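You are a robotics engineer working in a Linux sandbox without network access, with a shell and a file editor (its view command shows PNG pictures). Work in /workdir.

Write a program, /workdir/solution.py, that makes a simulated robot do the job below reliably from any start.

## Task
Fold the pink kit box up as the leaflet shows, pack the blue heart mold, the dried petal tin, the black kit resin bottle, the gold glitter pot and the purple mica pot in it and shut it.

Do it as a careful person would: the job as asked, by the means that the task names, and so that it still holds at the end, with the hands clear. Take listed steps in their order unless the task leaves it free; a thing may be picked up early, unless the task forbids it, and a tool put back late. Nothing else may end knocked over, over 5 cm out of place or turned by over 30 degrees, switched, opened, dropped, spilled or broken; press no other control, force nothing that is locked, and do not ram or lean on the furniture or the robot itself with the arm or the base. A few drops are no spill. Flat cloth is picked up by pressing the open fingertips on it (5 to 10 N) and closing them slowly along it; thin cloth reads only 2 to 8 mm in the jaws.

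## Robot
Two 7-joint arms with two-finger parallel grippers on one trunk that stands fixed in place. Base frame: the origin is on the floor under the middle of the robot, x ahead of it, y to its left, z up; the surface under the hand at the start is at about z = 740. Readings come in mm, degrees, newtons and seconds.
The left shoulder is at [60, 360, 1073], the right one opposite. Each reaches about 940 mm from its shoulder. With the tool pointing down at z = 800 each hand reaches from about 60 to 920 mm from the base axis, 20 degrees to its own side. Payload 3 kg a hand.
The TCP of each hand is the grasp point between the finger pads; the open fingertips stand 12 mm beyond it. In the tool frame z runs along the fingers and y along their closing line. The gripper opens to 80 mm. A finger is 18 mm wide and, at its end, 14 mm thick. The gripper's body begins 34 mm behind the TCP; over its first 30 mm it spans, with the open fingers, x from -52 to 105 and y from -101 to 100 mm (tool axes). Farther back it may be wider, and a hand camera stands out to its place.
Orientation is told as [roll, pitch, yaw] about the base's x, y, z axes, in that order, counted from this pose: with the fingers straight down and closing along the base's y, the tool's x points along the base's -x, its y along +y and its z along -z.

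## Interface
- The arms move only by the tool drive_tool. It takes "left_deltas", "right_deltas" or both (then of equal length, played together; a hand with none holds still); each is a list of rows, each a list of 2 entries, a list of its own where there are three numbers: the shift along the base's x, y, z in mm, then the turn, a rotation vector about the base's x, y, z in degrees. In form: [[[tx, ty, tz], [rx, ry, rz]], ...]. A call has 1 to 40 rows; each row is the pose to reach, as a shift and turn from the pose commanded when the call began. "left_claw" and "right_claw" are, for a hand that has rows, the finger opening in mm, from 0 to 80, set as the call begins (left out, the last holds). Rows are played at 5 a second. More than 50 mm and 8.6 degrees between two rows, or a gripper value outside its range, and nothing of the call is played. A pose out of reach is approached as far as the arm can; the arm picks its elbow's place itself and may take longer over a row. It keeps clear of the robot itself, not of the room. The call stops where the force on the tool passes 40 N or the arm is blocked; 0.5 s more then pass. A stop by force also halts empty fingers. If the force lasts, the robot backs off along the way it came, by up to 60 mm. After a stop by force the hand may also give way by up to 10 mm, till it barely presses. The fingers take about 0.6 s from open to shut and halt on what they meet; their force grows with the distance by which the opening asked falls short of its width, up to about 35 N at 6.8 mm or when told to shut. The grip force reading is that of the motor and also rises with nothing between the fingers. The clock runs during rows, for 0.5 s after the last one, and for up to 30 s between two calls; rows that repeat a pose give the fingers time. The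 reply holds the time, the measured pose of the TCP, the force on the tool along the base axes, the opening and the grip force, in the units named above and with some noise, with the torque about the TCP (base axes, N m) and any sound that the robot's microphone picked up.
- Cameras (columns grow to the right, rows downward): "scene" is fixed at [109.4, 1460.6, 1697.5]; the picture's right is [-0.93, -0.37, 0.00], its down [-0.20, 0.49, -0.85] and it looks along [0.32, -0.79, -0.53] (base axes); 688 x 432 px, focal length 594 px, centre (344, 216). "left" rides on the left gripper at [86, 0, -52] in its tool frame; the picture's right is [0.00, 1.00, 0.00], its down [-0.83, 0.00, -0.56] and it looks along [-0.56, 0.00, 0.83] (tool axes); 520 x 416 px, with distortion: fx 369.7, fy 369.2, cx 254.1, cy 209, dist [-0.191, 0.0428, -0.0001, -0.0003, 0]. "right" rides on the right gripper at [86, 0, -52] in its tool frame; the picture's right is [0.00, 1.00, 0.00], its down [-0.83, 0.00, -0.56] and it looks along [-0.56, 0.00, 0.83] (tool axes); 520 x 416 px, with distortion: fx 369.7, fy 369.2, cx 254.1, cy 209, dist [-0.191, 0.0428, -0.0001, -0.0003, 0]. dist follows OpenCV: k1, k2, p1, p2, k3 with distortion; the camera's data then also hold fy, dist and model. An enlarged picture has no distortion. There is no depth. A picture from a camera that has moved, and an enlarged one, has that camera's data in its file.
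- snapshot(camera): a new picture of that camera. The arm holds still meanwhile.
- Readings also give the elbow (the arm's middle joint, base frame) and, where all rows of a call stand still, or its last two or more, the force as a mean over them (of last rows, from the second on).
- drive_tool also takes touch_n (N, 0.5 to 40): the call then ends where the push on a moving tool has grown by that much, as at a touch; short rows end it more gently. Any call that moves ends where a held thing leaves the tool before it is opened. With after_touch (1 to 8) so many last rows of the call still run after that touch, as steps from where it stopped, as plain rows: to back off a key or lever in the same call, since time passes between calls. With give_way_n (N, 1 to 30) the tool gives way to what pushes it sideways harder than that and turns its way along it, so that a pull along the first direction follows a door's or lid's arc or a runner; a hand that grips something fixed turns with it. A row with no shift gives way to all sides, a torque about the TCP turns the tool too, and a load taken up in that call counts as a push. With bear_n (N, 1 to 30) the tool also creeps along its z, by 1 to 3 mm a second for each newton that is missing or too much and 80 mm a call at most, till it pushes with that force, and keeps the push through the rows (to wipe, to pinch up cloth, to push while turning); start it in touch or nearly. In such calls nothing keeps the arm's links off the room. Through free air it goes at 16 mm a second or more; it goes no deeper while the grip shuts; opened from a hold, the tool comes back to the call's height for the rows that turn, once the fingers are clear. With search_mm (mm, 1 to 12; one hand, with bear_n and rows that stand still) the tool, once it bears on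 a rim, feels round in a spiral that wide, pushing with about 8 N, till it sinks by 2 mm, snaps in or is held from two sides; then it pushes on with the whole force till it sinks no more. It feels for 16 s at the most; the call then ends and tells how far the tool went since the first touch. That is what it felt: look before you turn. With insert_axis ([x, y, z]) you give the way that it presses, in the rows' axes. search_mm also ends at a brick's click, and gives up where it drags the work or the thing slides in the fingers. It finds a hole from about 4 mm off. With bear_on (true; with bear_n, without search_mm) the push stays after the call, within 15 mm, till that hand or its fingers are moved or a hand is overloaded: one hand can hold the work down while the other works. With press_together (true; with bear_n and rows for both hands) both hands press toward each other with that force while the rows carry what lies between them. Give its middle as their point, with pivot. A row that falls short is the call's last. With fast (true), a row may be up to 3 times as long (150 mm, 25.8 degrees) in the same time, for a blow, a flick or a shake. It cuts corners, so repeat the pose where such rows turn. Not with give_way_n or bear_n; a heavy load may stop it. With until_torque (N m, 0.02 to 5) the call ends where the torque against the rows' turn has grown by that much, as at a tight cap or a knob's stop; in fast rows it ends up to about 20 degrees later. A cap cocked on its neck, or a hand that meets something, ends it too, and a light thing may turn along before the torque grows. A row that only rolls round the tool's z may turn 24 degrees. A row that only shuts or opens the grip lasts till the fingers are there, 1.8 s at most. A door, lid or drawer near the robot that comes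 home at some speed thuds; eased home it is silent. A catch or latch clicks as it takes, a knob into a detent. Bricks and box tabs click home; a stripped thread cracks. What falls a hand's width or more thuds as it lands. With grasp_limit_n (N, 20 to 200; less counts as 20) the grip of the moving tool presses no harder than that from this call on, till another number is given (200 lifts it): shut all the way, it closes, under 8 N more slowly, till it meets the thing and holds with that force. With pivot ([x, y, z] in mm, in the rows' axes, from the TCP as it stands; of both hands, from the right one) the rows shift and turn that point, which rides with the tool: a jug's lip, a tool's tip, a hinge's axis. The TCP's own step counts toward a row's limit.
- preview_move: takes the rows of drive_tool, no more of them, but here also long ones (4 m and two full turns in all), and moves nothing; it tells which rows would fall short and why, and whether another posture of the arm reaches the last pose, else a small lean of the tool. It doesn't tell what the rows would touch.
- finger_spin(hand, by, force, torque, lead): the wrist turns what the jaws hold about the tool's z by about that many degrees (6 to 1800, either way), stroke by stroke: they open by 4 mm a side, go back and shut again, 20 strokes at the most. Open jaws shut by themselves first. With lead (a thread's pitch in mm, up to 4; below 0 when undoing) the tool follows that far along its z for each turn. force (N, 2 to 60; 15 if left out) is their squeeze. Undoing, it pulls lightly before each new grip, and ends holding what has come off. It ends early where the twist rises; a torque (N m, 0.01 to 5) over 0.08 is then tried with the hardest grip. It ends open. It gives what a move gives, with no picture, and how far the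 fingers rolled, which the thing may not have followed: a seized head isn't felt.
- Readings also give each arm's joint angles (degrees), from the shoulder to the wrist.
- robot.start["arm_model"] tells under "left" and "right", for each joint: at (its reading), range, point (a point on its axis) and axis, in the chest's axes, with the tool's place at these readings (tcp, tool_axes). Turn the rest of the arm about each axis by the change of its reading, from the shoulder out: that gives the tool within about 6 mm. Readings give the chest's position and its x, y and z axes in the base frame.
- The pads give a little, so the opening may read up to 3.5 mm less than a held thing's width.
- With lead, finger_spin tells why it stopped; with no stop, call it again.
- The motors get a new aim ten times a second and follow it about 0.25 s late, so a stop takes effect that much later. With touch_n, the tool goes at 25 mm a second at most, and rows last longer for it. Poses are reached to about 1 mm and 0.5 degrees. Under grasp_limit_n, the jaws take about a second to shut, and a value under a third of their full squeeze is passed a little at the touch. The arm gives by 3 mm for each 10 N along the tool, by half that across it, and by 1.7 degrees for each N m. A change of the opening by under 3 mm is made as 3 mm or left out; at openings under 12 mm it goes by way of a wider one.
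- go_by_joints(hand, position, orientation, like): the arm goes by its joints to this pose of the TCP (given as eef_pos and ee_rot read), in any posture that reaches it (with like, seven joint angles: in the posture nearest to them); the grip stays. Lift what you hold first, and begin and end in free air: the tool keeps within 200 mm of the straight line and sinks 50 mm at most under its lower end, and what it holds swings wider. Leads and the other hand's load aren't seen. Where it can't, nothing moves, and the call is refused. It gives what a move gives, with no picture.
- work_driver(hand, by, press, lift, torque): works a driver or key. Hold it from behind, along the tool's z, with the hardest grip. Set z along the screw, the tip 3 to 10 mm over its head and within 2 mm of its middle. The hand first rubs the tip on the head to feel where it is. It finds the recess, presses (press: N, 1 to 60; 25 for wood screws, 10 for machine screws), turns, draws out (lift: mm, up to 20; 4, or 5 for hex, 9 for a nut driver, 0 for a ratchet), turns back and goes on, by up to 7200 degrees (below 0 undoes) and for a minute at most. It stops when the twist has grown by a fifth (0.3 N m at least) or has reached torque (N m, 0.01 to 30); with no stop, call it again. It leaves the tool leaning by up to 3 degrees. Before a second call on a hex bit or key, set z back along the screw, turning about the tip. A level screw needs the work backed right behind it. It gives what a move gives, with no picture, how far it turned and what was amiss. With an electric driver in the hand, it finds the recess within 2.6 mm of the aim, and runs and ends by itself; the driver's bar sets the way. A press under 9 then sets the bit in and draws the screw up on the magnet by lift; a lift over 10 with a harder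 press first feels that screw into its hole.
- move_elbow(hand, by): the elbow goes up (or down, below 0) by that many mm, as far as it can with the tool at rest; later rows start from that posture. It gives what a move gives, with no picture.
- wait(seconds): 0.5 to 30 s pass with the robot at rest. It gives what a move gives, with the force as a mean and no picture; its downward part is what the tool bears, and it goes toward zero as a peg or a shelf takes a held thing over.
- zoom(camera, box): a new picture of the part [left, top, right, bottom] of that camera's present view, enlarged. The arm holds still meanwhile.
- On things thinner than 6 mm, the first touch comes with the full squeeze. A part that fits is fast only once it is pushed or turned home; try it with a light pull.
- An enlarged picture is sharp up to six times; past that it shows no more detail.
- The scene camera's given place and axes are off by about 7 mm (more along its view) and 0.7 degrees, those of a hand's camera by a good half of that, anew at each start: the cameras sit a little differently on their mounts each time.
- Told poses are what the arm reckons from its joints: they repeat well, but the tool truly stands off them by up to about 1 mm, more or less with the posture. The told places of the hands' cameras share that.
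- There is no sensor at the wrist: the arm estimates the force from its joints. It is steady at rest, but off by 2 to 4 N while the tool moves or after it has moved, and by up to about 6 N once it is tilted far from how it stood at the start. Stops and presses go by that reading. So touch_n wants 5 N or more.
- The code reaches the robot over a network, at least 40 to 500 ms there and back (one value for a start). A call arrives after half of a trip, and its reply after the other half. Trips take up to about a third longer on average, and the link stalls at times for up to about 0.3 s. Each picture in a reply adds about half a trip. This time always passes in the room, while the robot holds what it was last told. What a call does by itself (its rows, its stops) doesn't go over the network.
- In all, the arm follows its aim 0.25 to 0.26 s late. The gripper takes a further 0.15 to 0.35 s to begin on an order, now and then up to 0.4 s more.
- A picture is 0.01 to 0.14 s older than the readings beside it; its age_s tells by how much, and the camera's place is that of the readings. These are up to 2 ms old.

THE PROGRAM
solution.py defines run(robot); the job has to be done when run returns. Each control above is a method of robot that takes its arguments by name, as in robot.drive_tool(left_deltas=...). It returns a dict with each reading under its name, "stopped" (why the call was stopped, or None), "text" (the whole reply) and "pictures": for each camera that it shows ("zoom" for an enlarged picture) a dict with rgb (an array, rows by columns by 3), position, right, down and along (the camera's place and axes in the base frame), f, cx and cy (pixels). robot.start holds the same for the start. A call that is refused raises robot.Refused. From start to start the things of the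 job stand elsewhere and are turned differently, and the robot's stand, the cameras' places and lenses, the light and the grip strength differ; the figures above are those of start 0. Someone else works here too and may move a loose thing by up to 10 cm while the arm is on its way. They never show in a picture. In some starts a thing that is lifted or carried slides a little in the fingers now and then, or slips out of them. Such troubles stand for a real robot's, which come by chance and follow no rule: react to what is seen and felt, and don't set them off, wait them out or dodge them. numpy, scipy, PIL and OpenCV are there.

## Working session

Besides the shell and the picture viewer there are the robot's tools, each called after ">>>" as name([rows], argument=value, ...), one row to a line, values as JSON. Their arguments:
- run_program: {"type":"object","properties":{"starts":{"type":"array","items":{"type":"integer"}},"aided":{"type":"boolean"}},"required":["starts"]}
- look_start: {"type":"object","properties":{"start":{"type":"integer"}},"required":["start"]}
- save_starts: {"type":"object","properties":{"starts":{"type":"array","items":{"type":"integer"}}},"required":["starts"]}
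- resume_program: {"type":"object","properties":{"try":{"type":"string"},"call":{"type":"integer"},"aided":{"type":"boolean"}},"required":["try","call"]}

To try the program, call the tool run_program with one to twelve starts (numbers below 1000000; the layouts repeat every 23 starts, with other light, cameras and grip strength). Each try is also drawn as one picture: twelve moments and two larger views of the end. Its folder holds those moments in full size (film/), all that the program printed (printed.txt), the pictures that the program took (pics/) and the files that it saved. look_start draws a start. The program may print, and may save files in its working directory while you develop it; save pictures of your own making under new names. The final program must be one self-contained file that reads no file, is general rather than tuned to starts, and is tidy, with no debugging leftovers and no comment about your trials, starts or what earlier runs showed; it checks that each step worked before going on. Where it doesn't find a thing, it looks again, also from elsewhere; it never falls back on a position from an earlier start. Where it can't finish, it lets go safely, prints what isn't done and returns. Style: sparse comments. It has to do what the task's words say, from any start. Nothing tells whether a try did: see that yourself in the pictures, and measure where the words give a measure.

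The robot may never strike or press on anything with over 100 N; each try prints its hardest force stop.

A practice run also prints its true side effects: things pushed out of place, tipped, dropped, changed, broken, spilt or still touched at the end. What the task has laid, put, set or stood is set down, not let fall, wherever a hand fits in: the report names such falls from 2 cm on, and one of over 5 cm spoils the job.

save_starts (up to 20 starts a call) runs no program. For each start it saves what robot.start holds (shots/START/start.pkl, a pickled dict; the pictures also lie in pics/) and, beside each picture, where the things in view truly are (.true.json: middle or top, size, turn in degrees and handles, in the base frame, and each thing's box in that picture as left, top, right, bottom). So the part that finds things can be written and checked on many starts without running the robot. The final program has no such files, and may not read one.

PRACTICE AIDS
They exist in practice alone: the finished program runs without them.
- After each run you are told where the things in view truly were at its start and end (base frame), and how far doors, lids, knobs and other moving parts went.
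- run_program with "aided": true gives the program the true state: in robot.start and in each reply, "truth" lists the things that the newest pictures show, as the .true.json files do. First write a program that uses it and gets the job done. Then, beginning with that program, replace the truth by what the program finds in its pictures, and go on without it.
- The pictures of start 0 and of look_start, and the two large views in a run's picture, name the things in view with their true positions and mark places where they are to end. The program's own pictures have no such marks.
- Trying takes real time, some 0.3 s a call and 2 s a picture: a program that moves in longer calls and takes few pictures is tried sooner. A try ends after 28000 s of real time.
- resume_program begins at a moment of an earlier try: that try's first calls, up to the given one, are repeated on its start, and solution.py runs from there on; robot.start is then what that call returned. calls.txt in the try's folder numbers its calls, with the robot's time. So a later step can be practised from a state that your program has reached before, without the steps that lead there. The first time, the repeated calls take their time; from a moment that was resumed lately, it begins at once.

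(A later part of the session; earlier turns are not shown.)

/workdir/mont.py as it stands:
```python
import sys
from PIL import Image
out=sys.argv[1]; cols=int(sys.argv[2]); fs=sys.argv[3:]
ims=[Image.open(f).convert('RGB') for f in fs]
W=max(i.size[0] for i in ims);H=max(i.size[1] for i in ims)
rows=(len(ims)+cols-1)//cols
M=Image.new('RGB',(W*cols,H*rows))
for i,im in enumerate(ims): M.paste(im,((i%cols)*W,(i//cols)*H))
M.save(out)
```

```bash
cd /workdir; ls; ls dev; cat dev/lib.py
```

```text
__pycache__
dev
mont.py
pics
runs
shots
solution.py
start0
t1.py
t2.py
t3.py
t4.py
t5.py
t6.py
t7.py
t8.py
e1.py
e2.py
e2m.py
e3.py
e3m.py
last.sh
lib.py
lid.py
mk.sh
mock.py
p1.py
p2.py
steps.py
vis.py
import numpy as np, cv2, time, re
from scipy.spatial.transform import Rotation as Rot, Slerp
np.set_printoptions(suppress=True,linewidth=200,precision=1)
R0=np.diag([-1.,1,-1])
def rpy(r,p,y): return Rot.from_euler('xyz',[r,p,y],degrees=True).as_matrix()@R0
def rot(axis,deg):
    a=np.array(axis,float); return Rot.from_rotvec(a/np.linalg.norm(a)*np.radians(deg)).as_matrix()
def rv(R): return np.degrees(Rot.from_matrix(R).as_rotvec())
X,Y,Z=np.eye(3)
def V(*a): return np.array(a,float)
class Abort(Exception): pass
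class Bot:
    def __init__(s,robot):
        s.r=robot; s.last=robot.start; s.cmd={}; s.truth={}; s.n=-1
        s.take(robot.start)
        for h in ('left','right'): s.sync(h)
    def take(s,r):
        s.n+=1
        if 'left_eef_pos' in r: s.last=r
        for t in r.get('truth',[]) or []: s.truth[t['name'].replace('pink kit box ','')]=t
        return r
    def pose(s,h): return np.array(s.last[h+'_eef_pos'],float), rpy(*s.last[h+'_ee_rot'])
    def F(s,h): return np.array(s.last[h+'_wrist_force'],float)
    def sync(s,h): s.cmd[h]=s.pose(h)
    def go(s,left=None,right=None,lc=None,rc=None,step=30,ang=7,hold=0,quiet=False,carry=False,**kw):
        paths={}
        for h,w in (('left',left),('right',right)):
            if w is not None: paths[h]=[s.cmd[h]]+(w if isinstance(w,list) else [w])
            elif (lc if h=='left' else rc) is not None: paths[h]=[s.cmd[h]]*2
        n=max(len(p) for p in paths.values())
        for h in paths: paths[h]+= [paths[h][-1]]*(n-len(paths[h]))
        rows={h:[] for h in paths}
        for i in range(1,n):
            k=1
            for h,p in paths.items():
                k=max(k,int(np.ceil(np.linalg.norm(p[i][0]-p[i-1][0])/step-1e-6)),int(np.ceil(np.linalg.norm(rv(p[i][1]@p[i-1][1].T))/ang-1e-6)))
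            for h,p in paths.items():
                w=rv(p[i][1]@p[i-1][1].T)
                for j in range(1,k+1):
                    rows[h].append((p[i-1][0]+(p[i][0]-p[i-1][0])*j/k,Rot.from_rotvec(np.radians(w)*j/k).as_matrix()@p[i-1][1]))
        for h in rows: rows[h]+=[rows[h][-1]]*hold
        N=len(next(iter(rows.values())))
        audit(s,rows)
        a=0; again=0
        while a<N:
            args=dict(kw)
            for h in rows:
                p0,Rc=s.cmd[h]
                args[h+'_deltas']=[[list(map(float,p-p0)),list(map(float,rv(R@Rc.T)))] for p,R in rows[h][a:a+40]]
                c=lc if h=='left' else rc
                if c is not None: args[h+'_claw']=float(c)
            r=s.take(s.r.drive_tool(**args))
            for h in rows: s.cmd[h]=rows[h][a:a+40][-1]
            if r['stopped'] and 'held thing left' in r['stopped'] and not carry and again<8:
                for h in ('left','right'):
                    if h in rows: s.sync(h)
                a+=max(0,int(re.search(r'row (\d+)',r['text']).group(1))-2); again+=1; print('   (slip stop)')
                continue
            a+=40
            extra=[l for l in r['text'].split('\n') if not l.startswith(('time_s','left_','right_','chest','left joints allow','right joints allow','stops so far')) and 'as much as was asked' not in l]
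            if extra: print('   !!',' | '.join(extra))
            if r['stopped'] and 'passed its limit' in r['stopped']: raise Abort()
            off=[h for h in rows if np.linalg.norm(s.pose(h)[0]-s.cmd[h][0])>14 and 'bear_n' not in kw]
            if 'bear_n' in kw and not r['stopped']:
                for h in rows: s.sync(h)
                continue
            if r['stopped'] or off:
                if off and not r['stopped'] and not quiet: print('   !! off',off,[s.pose(h)[0]-s.cmd[h][0] for h in off])
                for h in rows: s.sync(h)
                break
        return r
    def show(s,tag=''):
        print(tag,' '.join(f"{h[0]}:{s.pose(h)[0]} {np.array(s.last[h+'_ee_rot'])} F{s.F(h)} w{s.last[h+'_width']}" for h in ('left','right')))
    def angles(s):
        return {k:t['now'] for k,t in s.truth.items() if 'now' in t}
def project(c,P):
    d=np.asarray(P,float)-c['position']; z=d@c['along']; x=d@c['right']/z; y=d@c['down']/z
    if 'dist' in c:
        k1,k2,p1,p2,k3=c['dist']; r2=x*x+y*y; s=1+k1*r2+k2*r2*r2+k3*r2**3
        x,y=x*s+2*p1*x*y+p2*(r2+2*x*x),y*s+p1*(r2+2*y*y)+2*p2*x*y
    return np.stack([c['cx']+c['f']*x,c['cy']+c.get('fy',c['f'])*y],-1)
def peek(b,P,size=150):
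    if not hasattr(b,'scene'): b.scene=b.r.start['pictures'].get('scene') or b.r.snapshot(camera='scene')['pictures']['scene']
    c=b.scene
    u=project(c,P); h=size*c['f']/np.linalg.norm(P-c['position'])
    return b.take(b.r.zoom(camera='scene',box=[int(max(0,u[0]-h*1.3)),int(max(0,u[1]-h*.82)),int(min(688,u[0]+h*1.3)),int(min(432,u[1]+h*.82))]))
def tip(P,R): return (P-12*R[:,2],R)
def cs(a): return np.cos(np.radians(a)),np.sin(np.radians(a))
def boxc(b): return V(*b.truth['pink kit box']['centre'])

def preview(b,**poses):
    args={}
    for h,(p,R) in poses.items():
        p0,Rc=b.cmd[h]; args[h+'_deltas']=[[list(map(float,p-p0)),list(map(float,rv(R@Rc.T)))]]
    return b.r.preview_move(**args)['text']

class Box:
    def __init__(s,c,yaw): s.c=V(c[0],c[1],740.); s.yaw=yaw; s.R=rot(Z,yaw)
    def P(s,x,y,z=0): return s.c+s.R@V(x,y,z)
    def loc(s,P): return s.R.T@(P-s.c)
    def H(s,x,y,z,yaw=0,lx=0,ly=0,off=(0,0)):
        """fingertip centre (plus off in tool x,y) at x,y,z; hand top leans toward +x by lx, +y by ly"""
        R=s.R@rot(Y,lx)@rot(X,-ly)@rpy(0,0,yaw)
        return (s.P(x,y,z)-12*R[:,2]-off[0]*R[:,0]-off[1]*R[:,1],R)
PIV={'back wall':(0,86.6),'right side':(91.5,0),'left side':(-91.5,0),'front wall':(0,-86.6)}
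def truebox(b,r=None):
    T={t['name'].replace('pink kit box ',''):t for t in (r or b.last)['truth']}
    t=b.truth['pink kit box']; A=[(0,0)];B=[t['centre'][:2]]
    for k,v in PIV.items():
        if k in T: A.append(v);B.append(T[k]['pivot'][:2])
    A=np.array(A,float);B=np.array(B,float); yaw=t['yaw']
    if len(A)>=4:
        a=A-A.mean(0);c=B-B.mean(0); yaw=(yaw+2*np.degrees(np.arctan2((a[:,0]*c[:,1]-a[:,1]*c[:,0]).sum(),(a*c).sum())))/3
    return Box((B-A@rot(Z,yaw)[:2,:2].T).mean(0),yaw)
SH={'left side':'LS','right side':'RS','left front ear':'LF','right front ear':'RF','left back ear':'LB','right back ear':'RB','front wall':'FW','wall top':'WT','inner wall':'IW','back wall':'BW','lid':'LID','left lid wing':'LW','right lid wing':'RW','lid flap':'FL'}
def rep(b,tag,keys='',h=None):
    now={SH[t['name'][13:]]:t['now'] for t in b.last['truth'] if 'now' in t}
    B=truebox(b)
    print(f'#{b.n}',tag,' '.join(f"{k}={now[k]:.0f}" for k in (keys.split() or SH.values()) if k in now),f"box {B.c[0]:.0f},{B.c[1]:.0f},{B.yaw:.1f} t{b.truth['pink kit box']['tilt']}",b.F(h) if h else '')
def up(b,h,dz): p,R=b.cmd[h]; return (p+V(0,0,dz),R)
def at_z(pose,z): p,R=pose; return (V(p[0],p[1],z),R)
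def travel(b,z=850,lc=None,rc=None,**to):
    w={h:[at_z(b.cmd[h],max(z,b.cmd[h][0][2])),at_z(t,max(z,t[0][2])),t] for h,t in to.items()}
    return b.go(lc=lc,rc=rc,step=40,ang=8,hold=1,**w)
def touch(b,h,d=20,n=6): b.go(**{h:up(b,h,-d)},step=3,touch_n=n); return b.pose(h)[0][2]
def press(b,h,n=24):
    touch(b,h)
    return b.go(**{h:b.cmd[h]},hold=5,bear_n=n,bear_on=True)
def unpress(b,h,dz=40):
    b.go(**{h:up(b,h,dz)},hold=1,quiet=True); b.sync(h)
def shot(b,B,x=0,y=0,z=30,size=130): return peek(b,B.P(x,y,z),size)
SHOULDER={'left':V(60,360,1073),'right':V(60,-360,1073)}
def unit(v): return v/np.linalg.norm(v)
def skeleton(h,pose):
    p,R=pose; z=R[:,2]; S=SHOULDER[h]; A=p-207*z; E=S+V(100,0,300)
    for _ in range(4):
        u=E-A; u=unit(u-z*(u@z)); W=A+88*u
        d=np.linalg.norm(W-S); e=(W-S)/d; n=unit(Z-e*e[2])
        a=min(326.6,(326.6**2-392.8**2+d*d)/(2*d)); E=S+a*e+n*np.sqrt(326.6**2-a*a)
    return A,W,E,d
HB=[((-10,-30,-34),(10,30,12)),((-21,-101,-64),(21,101,-34)),((-27,-101,-113),(27,101,-64)),((-37,-45,-138),(37,90,-100)),((-15,-101,-123),(15,0,-100)),((-52,-17,-81),(-29,17,-46)),((74,-18,-81),(110,18,-47)),((27,-8,-100),(80,8,-65))]
HBc=np.array([(V(*a)+V(*c))/2 for a,c in HB]); HBs=np.array([(V(*c)-V(*a))/2 for a,c in HB])
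HP=np.concatenate([np.stack(np.meshgrid(*[np.linspace(a[i],c[i],2+int((c[i]-a[i])/15)) for i in range(3)]),-1).reshape(-1,3) for a,c in HB])
def spheres(h,pose):
    A,W,E,d=skeleton(h,pose); p,R=pose; z=R[:,2]; t=np.linspace(0,1,8)[:,None]
    ax=unit(np.cross(z,W-A))
    C=np.concatenate([p-z*(140+t*100),A+t*(W-A),W+t*(E-W)*.5,W+(.5+.5*t)*(E-W),[W+35*ax,W-35*ax]])
    return C,np.r_[[46]*8,[50]*8,[62]*8,[62]*8,[55]*2]
def boxdist(pose,Q):
    q=np.abs(((Q-pose[0])@pose[1])[:,None]-HBc)-HBs
    return (np.linalg.norm(np.maximum(q,0),axis=-1)+np.minimum(q.max(-1),0)).min(1)
def clearance(l,r):
    Cl,rl=spheres('left',l); Cr,rr=spheres('right',r)
    return min((np.linalg.norm(Cl[:,None]-Cr,axis=-1)-rl[:,None]-rr).min(),(boxdist(l,Cr)-rr).min(),(boxdist(r,Cl)-rl).min(),boxdist(l,r[0]+HP@r[1].T).min(),boxdist(r,l[0]+HP@l[1].T).min())
def keep(h,pose):
    q=[182.5,250.7,54.4,-62.9,44.2,54.5,103.,97.6,10.7,52.6,61.9,27.5]
    A,W,E,d=skeleton(h,pose); p,R=pose; z=R[:,2]; u=unit(W-A); ax=np.cross(z,u); y=R[:,1]; f=(E-W)/392.8; t=np.linspace(0,1,5)[:,None]
    return np.concatenate([p-z*(q[0]+t*(q[1]-q[0])),W+ax*(q[3]+t*(q[4]-q[3])),p-z*q[6]+y*q[7]*(2*t-1),W+f*(20+t*200)+ax*q[9],A+u*88*t]),np.repeat([q[2],q[5],q[8],q[10],q[11]],5)
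def planner(l,r):
    a,ra=keep('left',l); c,rc=keep('right',r)
    return (np.linalg.norm(a[:,None]-c,axis=-1)-ra[:,None]-rc).min()
def audit(b,rows):
    import sys
    N=len(next(iter(rows.values()))); idx=sorted(set(list(range(0,N,2))+[N-1]))
    c=[(clearance(*[rows[h][i] if h in rows else b.pose(h) for h in ('left','right')]),i) for i in idx]
    d=max(skeleton(h,rows[h][i])[3] for h in rows for i in idx)
    pl=min(planner(*[rows[h][i] if h in rows else b.pose(h) for h in ('left','right')]) for i in idx)
    if min(c)[0]<8 or d>712 or pl<12:
        f=sys._getframe(2); w=[]
        while f and len(w)<3: w.append(f'{f.f_code.co_name}:{f.f_lineno}'); f=f.f_back
        print(f'   ?? clearance {min(c)[0]:.0f} row {min(c)[1]}/{N} planner {pl:.0f} reach {d:.0f}',w)

def run(robot):
    b=Bot(robot)
    try: main(b)
    except Abort: b.show('abort')
def need(b,k,lo):
    if getattr(b.r,'mock',0)==1: return
    now={SH[t['name'][13:]]:t['now'] for t in b.last['truth'] if 'now' in t}
    if now.get(k,999)<lo: raise Abort()
```

```bash
cd /workdir; cat dev/steps.py; echo ------; cat dev/lid.py; echo ------; cat dev/e1.py; echo -----; cat dev/e3.py; echo ----; cat dev/last.sh dev/mk.sh
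```

```text
OWN={'left':1,'right':-1}; OTHER={'left':'right','right':'left'}
def claw(h,w): return {h[0]+'c':w}
def shifted(pose,d): return (pose[0]+d,pose[1])
def come(b,B,z=850,**to):
    """to: hand=(pose,opening)"""
    w={};c={}
    for h,(t,o) in to.items():
        out=B.R@V(0,25*OWN[h],0); c.update(claw(h,o))
        w[h]=[at_z(b.cmd[h],max(z,b.cmd[h][0][2])),at_z(shifted(t,out),max(z,t[0][2])),at_z(t,t[0][2]+25),t]
    return b.go(step=45,ang=8,hold=1,**w,**c)
def leave(b,B,*hs,z=850,out=25):
    b.go(**{h:at_z(shifted(b.cmd[h],B.R@V(0,out*OWN[h],0)),z) for h in hs},hold=1,quiet=True)
    for h in hs: b.sync(h)
def press(b,h,n=24):
    touch(b,h)
    return b.go(**{h:b.cmd[h]},hold=5,bear_n=n,bear_on=True,insert_axis=[0,0,-1])
def land(b,h,pose):
    b.go(**{h:shifted(pose,V(0,0,4))},step=4,hold=1)
    try: b.go(**{h:shifted(pose,V(0,0,-5))},step=1,touch_n=5)
    except Abort: b.sync(h)
    return b.pose(h)[0][2]-pose[0][2]+.2
def holder(B,o,y=55): return B.H(0,y*OWN[o],12,0,0,15*OWN[o])
def side(b,s,w):
    B=truebox(b)
    o=OTHER[w]; k=OWN[w]; y=58*k
    H=lambda x,z: B.H(s*x,y,z,-90*k,0,15*k)
    come(b,B,**{o:(shifted(holder(B,o,60),B.R@V(-12*s,0,0)),0),w:(H(165,14),0)})
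    z0=land(b,w,H(163,3))+3
    press(b,o)
    B=truebox(b)
    at=lambda pts: [H(91.5+13.3+x,z+z0) for x,z in pts]
    A=lambda t,r=46: (r*cs(t)[0]+1.5*cs(t)[1]-3,1.5+r*cs(t)[1]-1.5*cs(t)[0])
    b.go(**{w:at([(45,0)]*4+[(45,2),(44.3,8),(42.3,16),(39,23),(35,29)])},step=4)
    rep(b,'pass1','LS RS',w)
    b.go(**{w:at([(60,22),(60,6)])},step=10,hold=1)
    rep(b,'rest1','LS RS',w)
    b.go(**{w:at([(56,2),(43,2),(43,2),(42,6),(39,13),(33,21),(22,30),(8,38)]+[A(t) for t in (90,105,120,135)])},step=4,hold=1)
    rep(b,f'z0 {z0:.1f} 135','LS RS',w)
    need(b,'LS' if s<0 else 'RS',60)
    b.go(**{w:at([A(t) for t in (145,155,165,173)])},step=4,hold=3)
    rep(b,'over','LS RS LF RF LB RB',w)
    b.go(**{w:at([A(t) for t in (160,140,120,100)]+[(10,62)])},step=12,hold=1)
    rep(b,'rest','LS RS LF RF LB RB',w)
def slide(b,G,w):
    B=truebox(b); o=OTHER[w]; k=OWN[w]
    H=lambda B,x,z: B.H(x,58*k,z,-90*k,0,15*k)
    b.go(**{w:[shifted(b.cmd[w],B.R@V(-10,0,45)),H(B,-100,80)]},**claw(w,50))
    b.go(**{w:H(B,-100,30)},step=15)
    b.go(**{w:H(B,-91.5,30)},**claw(w,0),step=2,hold=3)
    print(b.last[w+'_width'])
    leave(b,B,o,out=70)
    b.go(**{w:H(G,-91.5,30),o:at_z(holder(G,o,130),860)},step=8,ang=2,hold=1)
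    if getattr(b.r,'mock',0)==1: b.r.put(G); b.take(b.r.reply())
    rep(b,'slid','LS',w)
    b.go(**claw(w,40),hold=3); leave(b,G,w)
def ear(b,B,w,s):
    k=OWN[w]; o=42
    H=lambda x,y,z=22: B.H(s*(x+o/2),k*y,z,-90*k,0,15*k)   # x: pad of the inner finger
    come(b,B,**{w:(H(155,108),o)})
    b.go(**{w:[H(130,114),H(100,122),H(75,116),H(58,102),H(53,88),H(53,70),H(53,56)]},step=8,hold=1)
    b.go(**{w:B.H(s*84,k*56,22,-90*k,0,15*k)},**claw(w,19),step=6,hold=3)
    rep(b,'ear end','LS RS LF RF LB RB',w)
    b.go(**{w:[H(53,56),H(53,80),H(53,90,40),H(53,95,70)]},**claw(w,o),step=12,hold=1)
    rep(b,'ear rest','LS RS LF RF LB RB',w)
def ears(b):
    for w in ('left','right'):
        B=truebox(b); o=OTHER[w]; k=OWN[w]
        come(b,B,**{o:(holder(B,o,102),0)}); press(b,o,24)
        for s in (1,-1): ear(b,B,w,s)
        leave(b,B,w,o,out=70)
K='FW WT IW LS RS LF RF'
def front(b,x=20):
    B=truebox(b); w='right'
    H=lambda y,z,l=0: B.H(x,y,z,0,0,-l,(0,13.3))     # outer lower edge of the inner finger
    come(b,B,left=(B.H(-21,55,14,-31,3,14),0),right=(H(-206,13),0))
    z0=land(b,w,H(-204,0))
    press(b,'left')
    A=lambda t,l,r=46: H(-139.5-r*cs(t)[0]-1.5*cs(t)[1]+3,1.5+r*cs(t)[1]-1.5*cs(t)[0],l)
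    b.go(right=[H(y,z+z0) for y,z in ((-190,0),(-190,0),(-190,0),(-190,0),(-190,2),(-189.5,10),(-188,20),(-184,30),(-177,38),(-165,42),(-150,45))],step=3)
    b.go(right=[A(90,5),A(110,10),A(130,14),A(145,15)],step=4,hold=2)
    rep(b,'over',K,w)
    need(b,'WT',20)
    B=truebox(b)
    G=lambda a,l,o=0: B.H(x,-86.5-53*cs(a)[0]-33*cs(l)[1]-o,1.5+53*cs(a)[1]+33*cs(l)[0],0,0,-l)
    b.go(right=[A(120,12,50),A(100,10,55),H(-150,70,10)],step=12,hold=1); rep(b,'rest',K,w)
    b.go(right=[shifted(G(0,10),V(0,0,35)),G(0,10)],rc=60,step=10,hold=1)
    b.go(right=G(0,10),rc=0,step=3,hold=3); rep(b,f'pinched {b.last["right_width"]}',K,w)
    b.go(right=[G(a,10-a/5) for a in (15,30,40,50)],step=5,hold=1); rep(b,'raised',K,w)
def roll(b,x=20):
    B=truebox(b); w='right'
    O=lambda u,z,l,o: B.H(x,u-86.5,z,0,0,-l,(0,-o/2))     # pad edge of the outer finger
    P=lambda a,r=44: O(-r*cs(a)[0],1.5+r*cs(a)[1],38,80)
    b.go(right=[O(-80,60,10,80),O(-75,25,38,80),O(-62,13,38,80)],rc=80,step=12,hold=1); rep(b,'rest',K,w)
    for pts,o in (([O(-44,13,38,80),P(25),P(40)],80),([P(55),P(70),P(80),P(85)],80),([O(-3.5,45,38,42)],42),([O(-3.5,33,35,42)],42),([O(-3,26,28,36)],36),([O(-2.5,22,20,30)],30),([O(-2,20,15,24)],24)):
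        b.go(right=pts,rc=o,step=4 if o==80 else 8,ang=3,hold=2)
        rep(b,f'roll {o}',K,w)
        need(b,'FW',30)
    leave(b,B,'left',out=80,z=870); rep(b,'left off',K,w)
    shot(b,B,0,-80,size=130)
    b.go(right=O(-2,22,0,24),step=3,ang=3,hold=1)
    rep(b,'down',K,w)
    b.go(right=B.H(x,-83,22),rc=0,step=3,hold=4)
    rep(b,f'pinch {b.last["right_width"]}',K,w)
    shot(b,B,0,-80,size=130)
    b.go(rc=40,hold=4)
    rep(b,'open',K,w)
    leave(b,B,'right',out=0,z=870)
    rep(b,'free')
    shot(b,B,0,-60,size=130)
------
KL='BW LID LW RW FL LB RB'
def crease(b,w,o,H,L,top,key):
    """H(r,z): leading lower edge of the fingers r outside the hinge"""
    z0=land(b,w,H(L+6,3))+3
    if b.F(o)[2]<12: press(b,o)
    at=lambda pts: [H(r,z+z0) for r,z in pts]
    arc=lambda r,ts: [(r*cs(t)[0],r*cs(t)[1]) for t in ts]
    A=lambda t,r=L-6: (r*cs(t)[0]+1.5*cs(t)[1]-3,1.5+r*cs(t)[1]-1.5*cs(t)[0])
    b.go(**{w:at(arc(L-7,(0,0,0,0,3,10,20,30,40)))},step=4)
    rep(b,f"z0 {z0:.1f} pass1",key+" LID BW",w)
    b.go(**{w:at([(L+8,22),(L+8,6),(L+4,2),(L-9,2)]+arc(L-9,(3,8,18,33))+arc(L-13,(55,))+arc(L-11,(78,))+[A(t) for t in range(90,min(top,135)+1,15)])},step=4,hold=1)
    rep(b,'pass2',key,w)
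    need(b,key,60)
    if top>135:
        b.go(**{w:at([A(t) for t in (145,155,165,175)])},step=4,hold=1)
        rep(b,'over',key,w)
        b.go(**{w:b.cmd[w]},hold=5,bear_n=14,insert_axis=[0,0,-1])
        rep(b,'bear',key,w)
    b.go(**{w:at([A(t) for t in (160,140,120,100) if t<top]+[(10,L+15)])},step=12,hold=1,quiet=True); b.sync(w)
    rep(b,'rest',KL,w)
def slide2(b,G,x=20):
    B=truebox(b)
    b.go(right=B.H(x,-83,15),rc=0,step=3,hold=3)
    b.go(right=G.H(x,-83,15),step=10,ang=2,hold=1)
    if getattr(b.r,'mock',0)==1: b.r.put(G); b.take(b.r.reply())
    b.go(rc=40,hold=2); leave(b,G,'right',out=0); rep(b,'slid')
def wings(b):
    for s in (1,-1):
        B=truebox(b)
        H=lambda r,z: B.H(s*(86.5+13.3+r),264,z,-90,0,15)
        if s==1: come(b,B,right=(B.H(0,178,14,90,0,-20),0),left=(H(52,14),0))
        else: b.go(left=[at_z(b.cmd['left'],830),at_z(H(52,14),830),H(52,14)],step=25,hold=1)
        crease(b,'left','right',H,44,175,'RW' if s>0 else 'LW')
    B=truebox(b)
    H=lambda r,z: B.H(0,300+9+r,z,-90)
    b.go(left=[at_z(b.cmd['left'],830),at_z(H(52,14),830),H(52,14)],step=25,hold=1)
    crease(b,'left','right',H,44.5,105,'FL')
    b.go(right=up(b,'right',90),left=up(b,'left',50),quiet=True); b.sync('right')
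    shot(b,B,0,150,size=200)
def raise_back(b):
    B=truebox(b)
    def G(a,l,o=0,r=211.5,d=24):
        return B.H(0,86.5+r*cs(a)[0]-d*cs(l)[1]+o,1.5+r*cs(a)[1]+d*cs(l)[0],0,0,-l)
    come(b,B,right=(B.H(-25,-83,33,0,-27,0),40),left=(G(0,-25,5),70))
    b.go(left=G(0,-25),lc=0,rc=0,step=3,hold=3); rep(b,f'pinched {b.last["left_width"]} {b.last["right_width"]}',KL,'left')
    for As in ((10,20,30,45),(60,75),(85,93)):
        b.go(left=[G(a,-25+a*.72) for a in As],step=12,ang=4,hold=1,carry=True); rep(b,'raised',KL,'left')
    b.go(left=[G(a,-25+a*.72) for a in (80,65,52)],step=12,ang=4,hold=1,carry=True); rep(b,'back',KL,'left')
    b.go(lc=60,hold=2); b.go(left=up(b,'left',60)); rep(b,'rest',KL,'left')
    shot(b,B,0,100,60,size=200)
GOODS={'blue heart mold':(48,18,(-43,-38)),'dried petal tin':(40,18,(-47,36)),'black kit resin bottle':(30,20,(0,-3)),'gold glitter pot':(40,22,(49,-45)),'purple mica pot':(40,22,(49,45))}
def pack(b):
    B=truebox(b)
    b.go(rc=40,hold=2); b.go(right=up(b,"right",60),left=B.H(-60,330,230,0,0,10))
    for n,(w,h,(x,y)) in GOODS.items():
        t=b.truth[n]; I=Box(t['centre'],t['yaw']+90 if 'pot' not in n else 0)
        b.go(right=[at_z(b.cmd['right'],850),I.H(0,0,100),I.H(0,0,40),I.H(0,0,16)],rc=w+24,step=30,hold=1)
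        b.go(rc=0,grasp_limit_n=25,hold=3); w0=b.last['right_width']
        b.go(right=[I.H(0,0,95),B.H(x,y,95,90),B.H(x,y,40,90),B.H(x,y,22,90)],carry=True,hold=1)
        b.go(right=B.H(x,y,9.5,90),step=3,touch_n=7,carry=True)
        z=b.pose('right')[0][2]-752
        b.go(rc=w0+8,hold=3); b.go(right=B.H(x,y,100,90))
        t=b.truth[n]; print(n,w0,f'z {z:.1f}',B.loc(V(*t['centre'])),t['yaw']-B.yaw,t['tilt'])
    b.go(rc=40,grasp_limit_n=200)
    rep(b,'packed'); shot(b,B,size=130)
def shut(b):
    B=truebox(b)
    def S(th,ph,s,l,o=80):
        y=86.5+53.2*cs(th)[0]+s*cs(th+ph)[0]+1.5*cs(th+ph)[1]; z=1.5+53.2*cs(th)[1]+s*cs(th+ph)[1]-1.5*cs(th+ph)[0]
        k=13.3*np.clip((180-th-ph-l+10)/20,0,1)
        return B.H(0,y,z,0,0,l,(0,-o/2-k))
    s0=S(19,16,145,50)
    come(b,B,z=900,right=(B.H(-25,-83,33,0,-27,0),40),left=(shifted(s0,B.R@V(0,60,0)),80))
    b.go(rc=0,hold=3)
    for pts in (((19,16,145,50),(30,18,142,50),(45,20,138,50)),((60,22,135,47),(75,24,135,45)),((90,25,135,42),)):
        b.go(left=[S(*p) for p in pts],step=10,ang=4,hold=1); rep(b,f'{pts[-1]}',KL,'left')
    b.go(rc=40,hold=2)
    R=lambda y,z: B.H(0,y,z,-90,0,-40,(0,0))
    b.go(right=[shifted(b.cmd['right'],V(-25,0,45)),B.H(-40,-150,100,0,-10,-20),B.H(0,-150,70,90,0,-40)],rc=0); rep(b,'free',KL,'left')
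    for pts in (((90,35,115,38),(90,45,95,34)),((90,55,85,30),),((90,65,77,27),),((90,70,75,26),)):
        b.go(left=[S(*p) for p in pts],step=6,ang=4,hold=1); rep(b,f'{pts[-1]}',KL,'left')
    shot(b,B,0,0,60,size=150)
------
def main(b):
    w='left' if truebox(b).yaw<5 else 'right'
    side(b,-1,w)
    slide(b,Box((595,215),-8),w)
    side(b,1,'left')
    B=truebox(b); leave(b,B,'left','right')
    ears(b); rep(b,'done')
    shot(b,B,size=160)
-----
def main(b):
    for n in list(GOODS)[:3]: del GOODS[n]
    b.truth['gold glitter pot']=dict(centre=[675,-114,759],yaw=0,tilt=0); b.truth['purple mica pot']=dict(centre=[597,-148,759],yaw=0,tilt=0)
    pack(b); shut(b)
----
#!/bin/bash
cd /workdir; d=$(ls -d runs/* | tail -1); [ -n "$1" ] && head -$1 $d/printed.txt; rm -f pics/a.png; python3 mont.py pics/a.png ${2:-2} $(ls $d/pics/*.png | grep -v /000_ | tail -${3:-6})
#!/bin/bash
cd /workdir; cat dev/lib.py "$@" > solution.py; python3 -m py_compile solution.py
```

```bash
cd /workdir; ls runs | tail -5; d=runs/$(ls runs | grep 040); ls $d $d/pics $d/film; tail -30 $d/printed.txt
```

```text
036_start5
037_start5
038_start5
039_start5
040_start5
runs/040_start5:
calls.txt
film
film.png
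pics
printed.txt
solution.py

runs/040_start5/film:
00_319s.png
01_337s.png
02_337s.png
03_356s.png
04_377s.png
05_377s.png
06_400s.png
07_400s.png
08_406s.png
09_429s.png
10_429s.png
11_435s.png

runs/040_start5/pics:
199_scene.json
199_scene.png
200_zoom.json
200_zoom.png
gold glitter pot 38.5 z 23.1 [ 48.6 -44.5  14. ] 29.692007240718397 0
purple mica pot 0.0 z 9.2 [ 125.8 -241.3   19. ] -66.3079927592816 0
#15 packed LS=89 RS=89 LB=82 RB=83 FW=90 WT=85 IW=94 BW=19 RW=96 FL=46 box 599,81,-8.9 t0 
#19 (45, 20, 138, 50) LID=29 LW=95 RW=95 FL=55 box 599,81,-9.0 t0 [ 1.2 -1.3 -2.3]
#20 (75, 24, 135, 45) LID=41 LW=95 RW=95 FL=55 box 599,81,-9.0 t0 [ 0.3 -0.4  0.2]
#21 (90, 25, 135, 42) LID=45 LW=81 RW=95 FL=55 box 600,81,-9.0 t0 [ 1.4  0.  -0.2]
#23 free BW=75 LID=40 LW=76 RW=95 FL=55 box 588,69,-15.0 t0 [ 0.6  0.3 -0.4]
#24 (90, 45, 95, 34) BW=84 LID=46 LW=76 RW=95 LB=89 RB=89 box 588,69,-15.0 t0 [-0.3  0.5  5.5]
   !! off ['left'] [array([ 1.9,  2.2, 14.8])]
#25 (90, 55, 85, 30) BW=84 LID=46 LW=75 RW=95 LB=89 RB=89 box 589,69,-15.0 t0 [-6.5  5.4 28.6]
   !! stopped in row 2 (left hand): the force on the tool passed its limit at 48 N (the readings are from after the stop); the commanded pose is now the measured one
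abort l:[612.9 147.8 844.1] [-33.1  -0.8  -9.9] F[0.  0.1 0.2] w79.8 r:[575.  -74.3 818.2] [ -0.7 -39.9  81.6] F[-0.3 -2.3 -0.9] w0.0
```

```bash
cd /workdir; d=runs/040_start5; python3 mont.py pics/a.png 2 $d/pics/200_zoom.png $d/film/06_400s.png $d/film/08_406s.png $d/film/11_435s.png; cat $d/calls.txt | tail -30; python3 -c "
from PIL import Image
print(Image.open('pics/a.png').size)"
```

```text
136 367.2 s drive_tool
137 368.9 s drive_tool
138 370.3 s drive_tool
139 371.5 s drive_tool
140 372.6 s drive_tool
141 377.1 s drive_tool
142 379.7 s drive_tool
143 384.1 s drive_tool
144 385.3 s drive_tool
145 386.9 s drive_tool
146 388.2 s drive_tool
147 392.2 s drive_tool
148 396.0 s drive_tool
149 400.4 s drive_tool
150 402.1 s drive_tool
151 403.7 s drive_tool
152 405.1 s drive_tool
153 406.3 s drive_tool
154 406.4 s snapshot
155 406.5 s zoom
156 411.0 s drive_tool
157 412.9 s drive_tool
158 417.2 s drive_tool
159 420.4 s drive_tool
160 422.2 s drive_tool
161 424.0 s drive_tool
162 429.4 s drive_tool
163 432.1 s drive_tool
164 433.5 s drive_tool
165 434.5 s drive_tool
(1376, 864)
```

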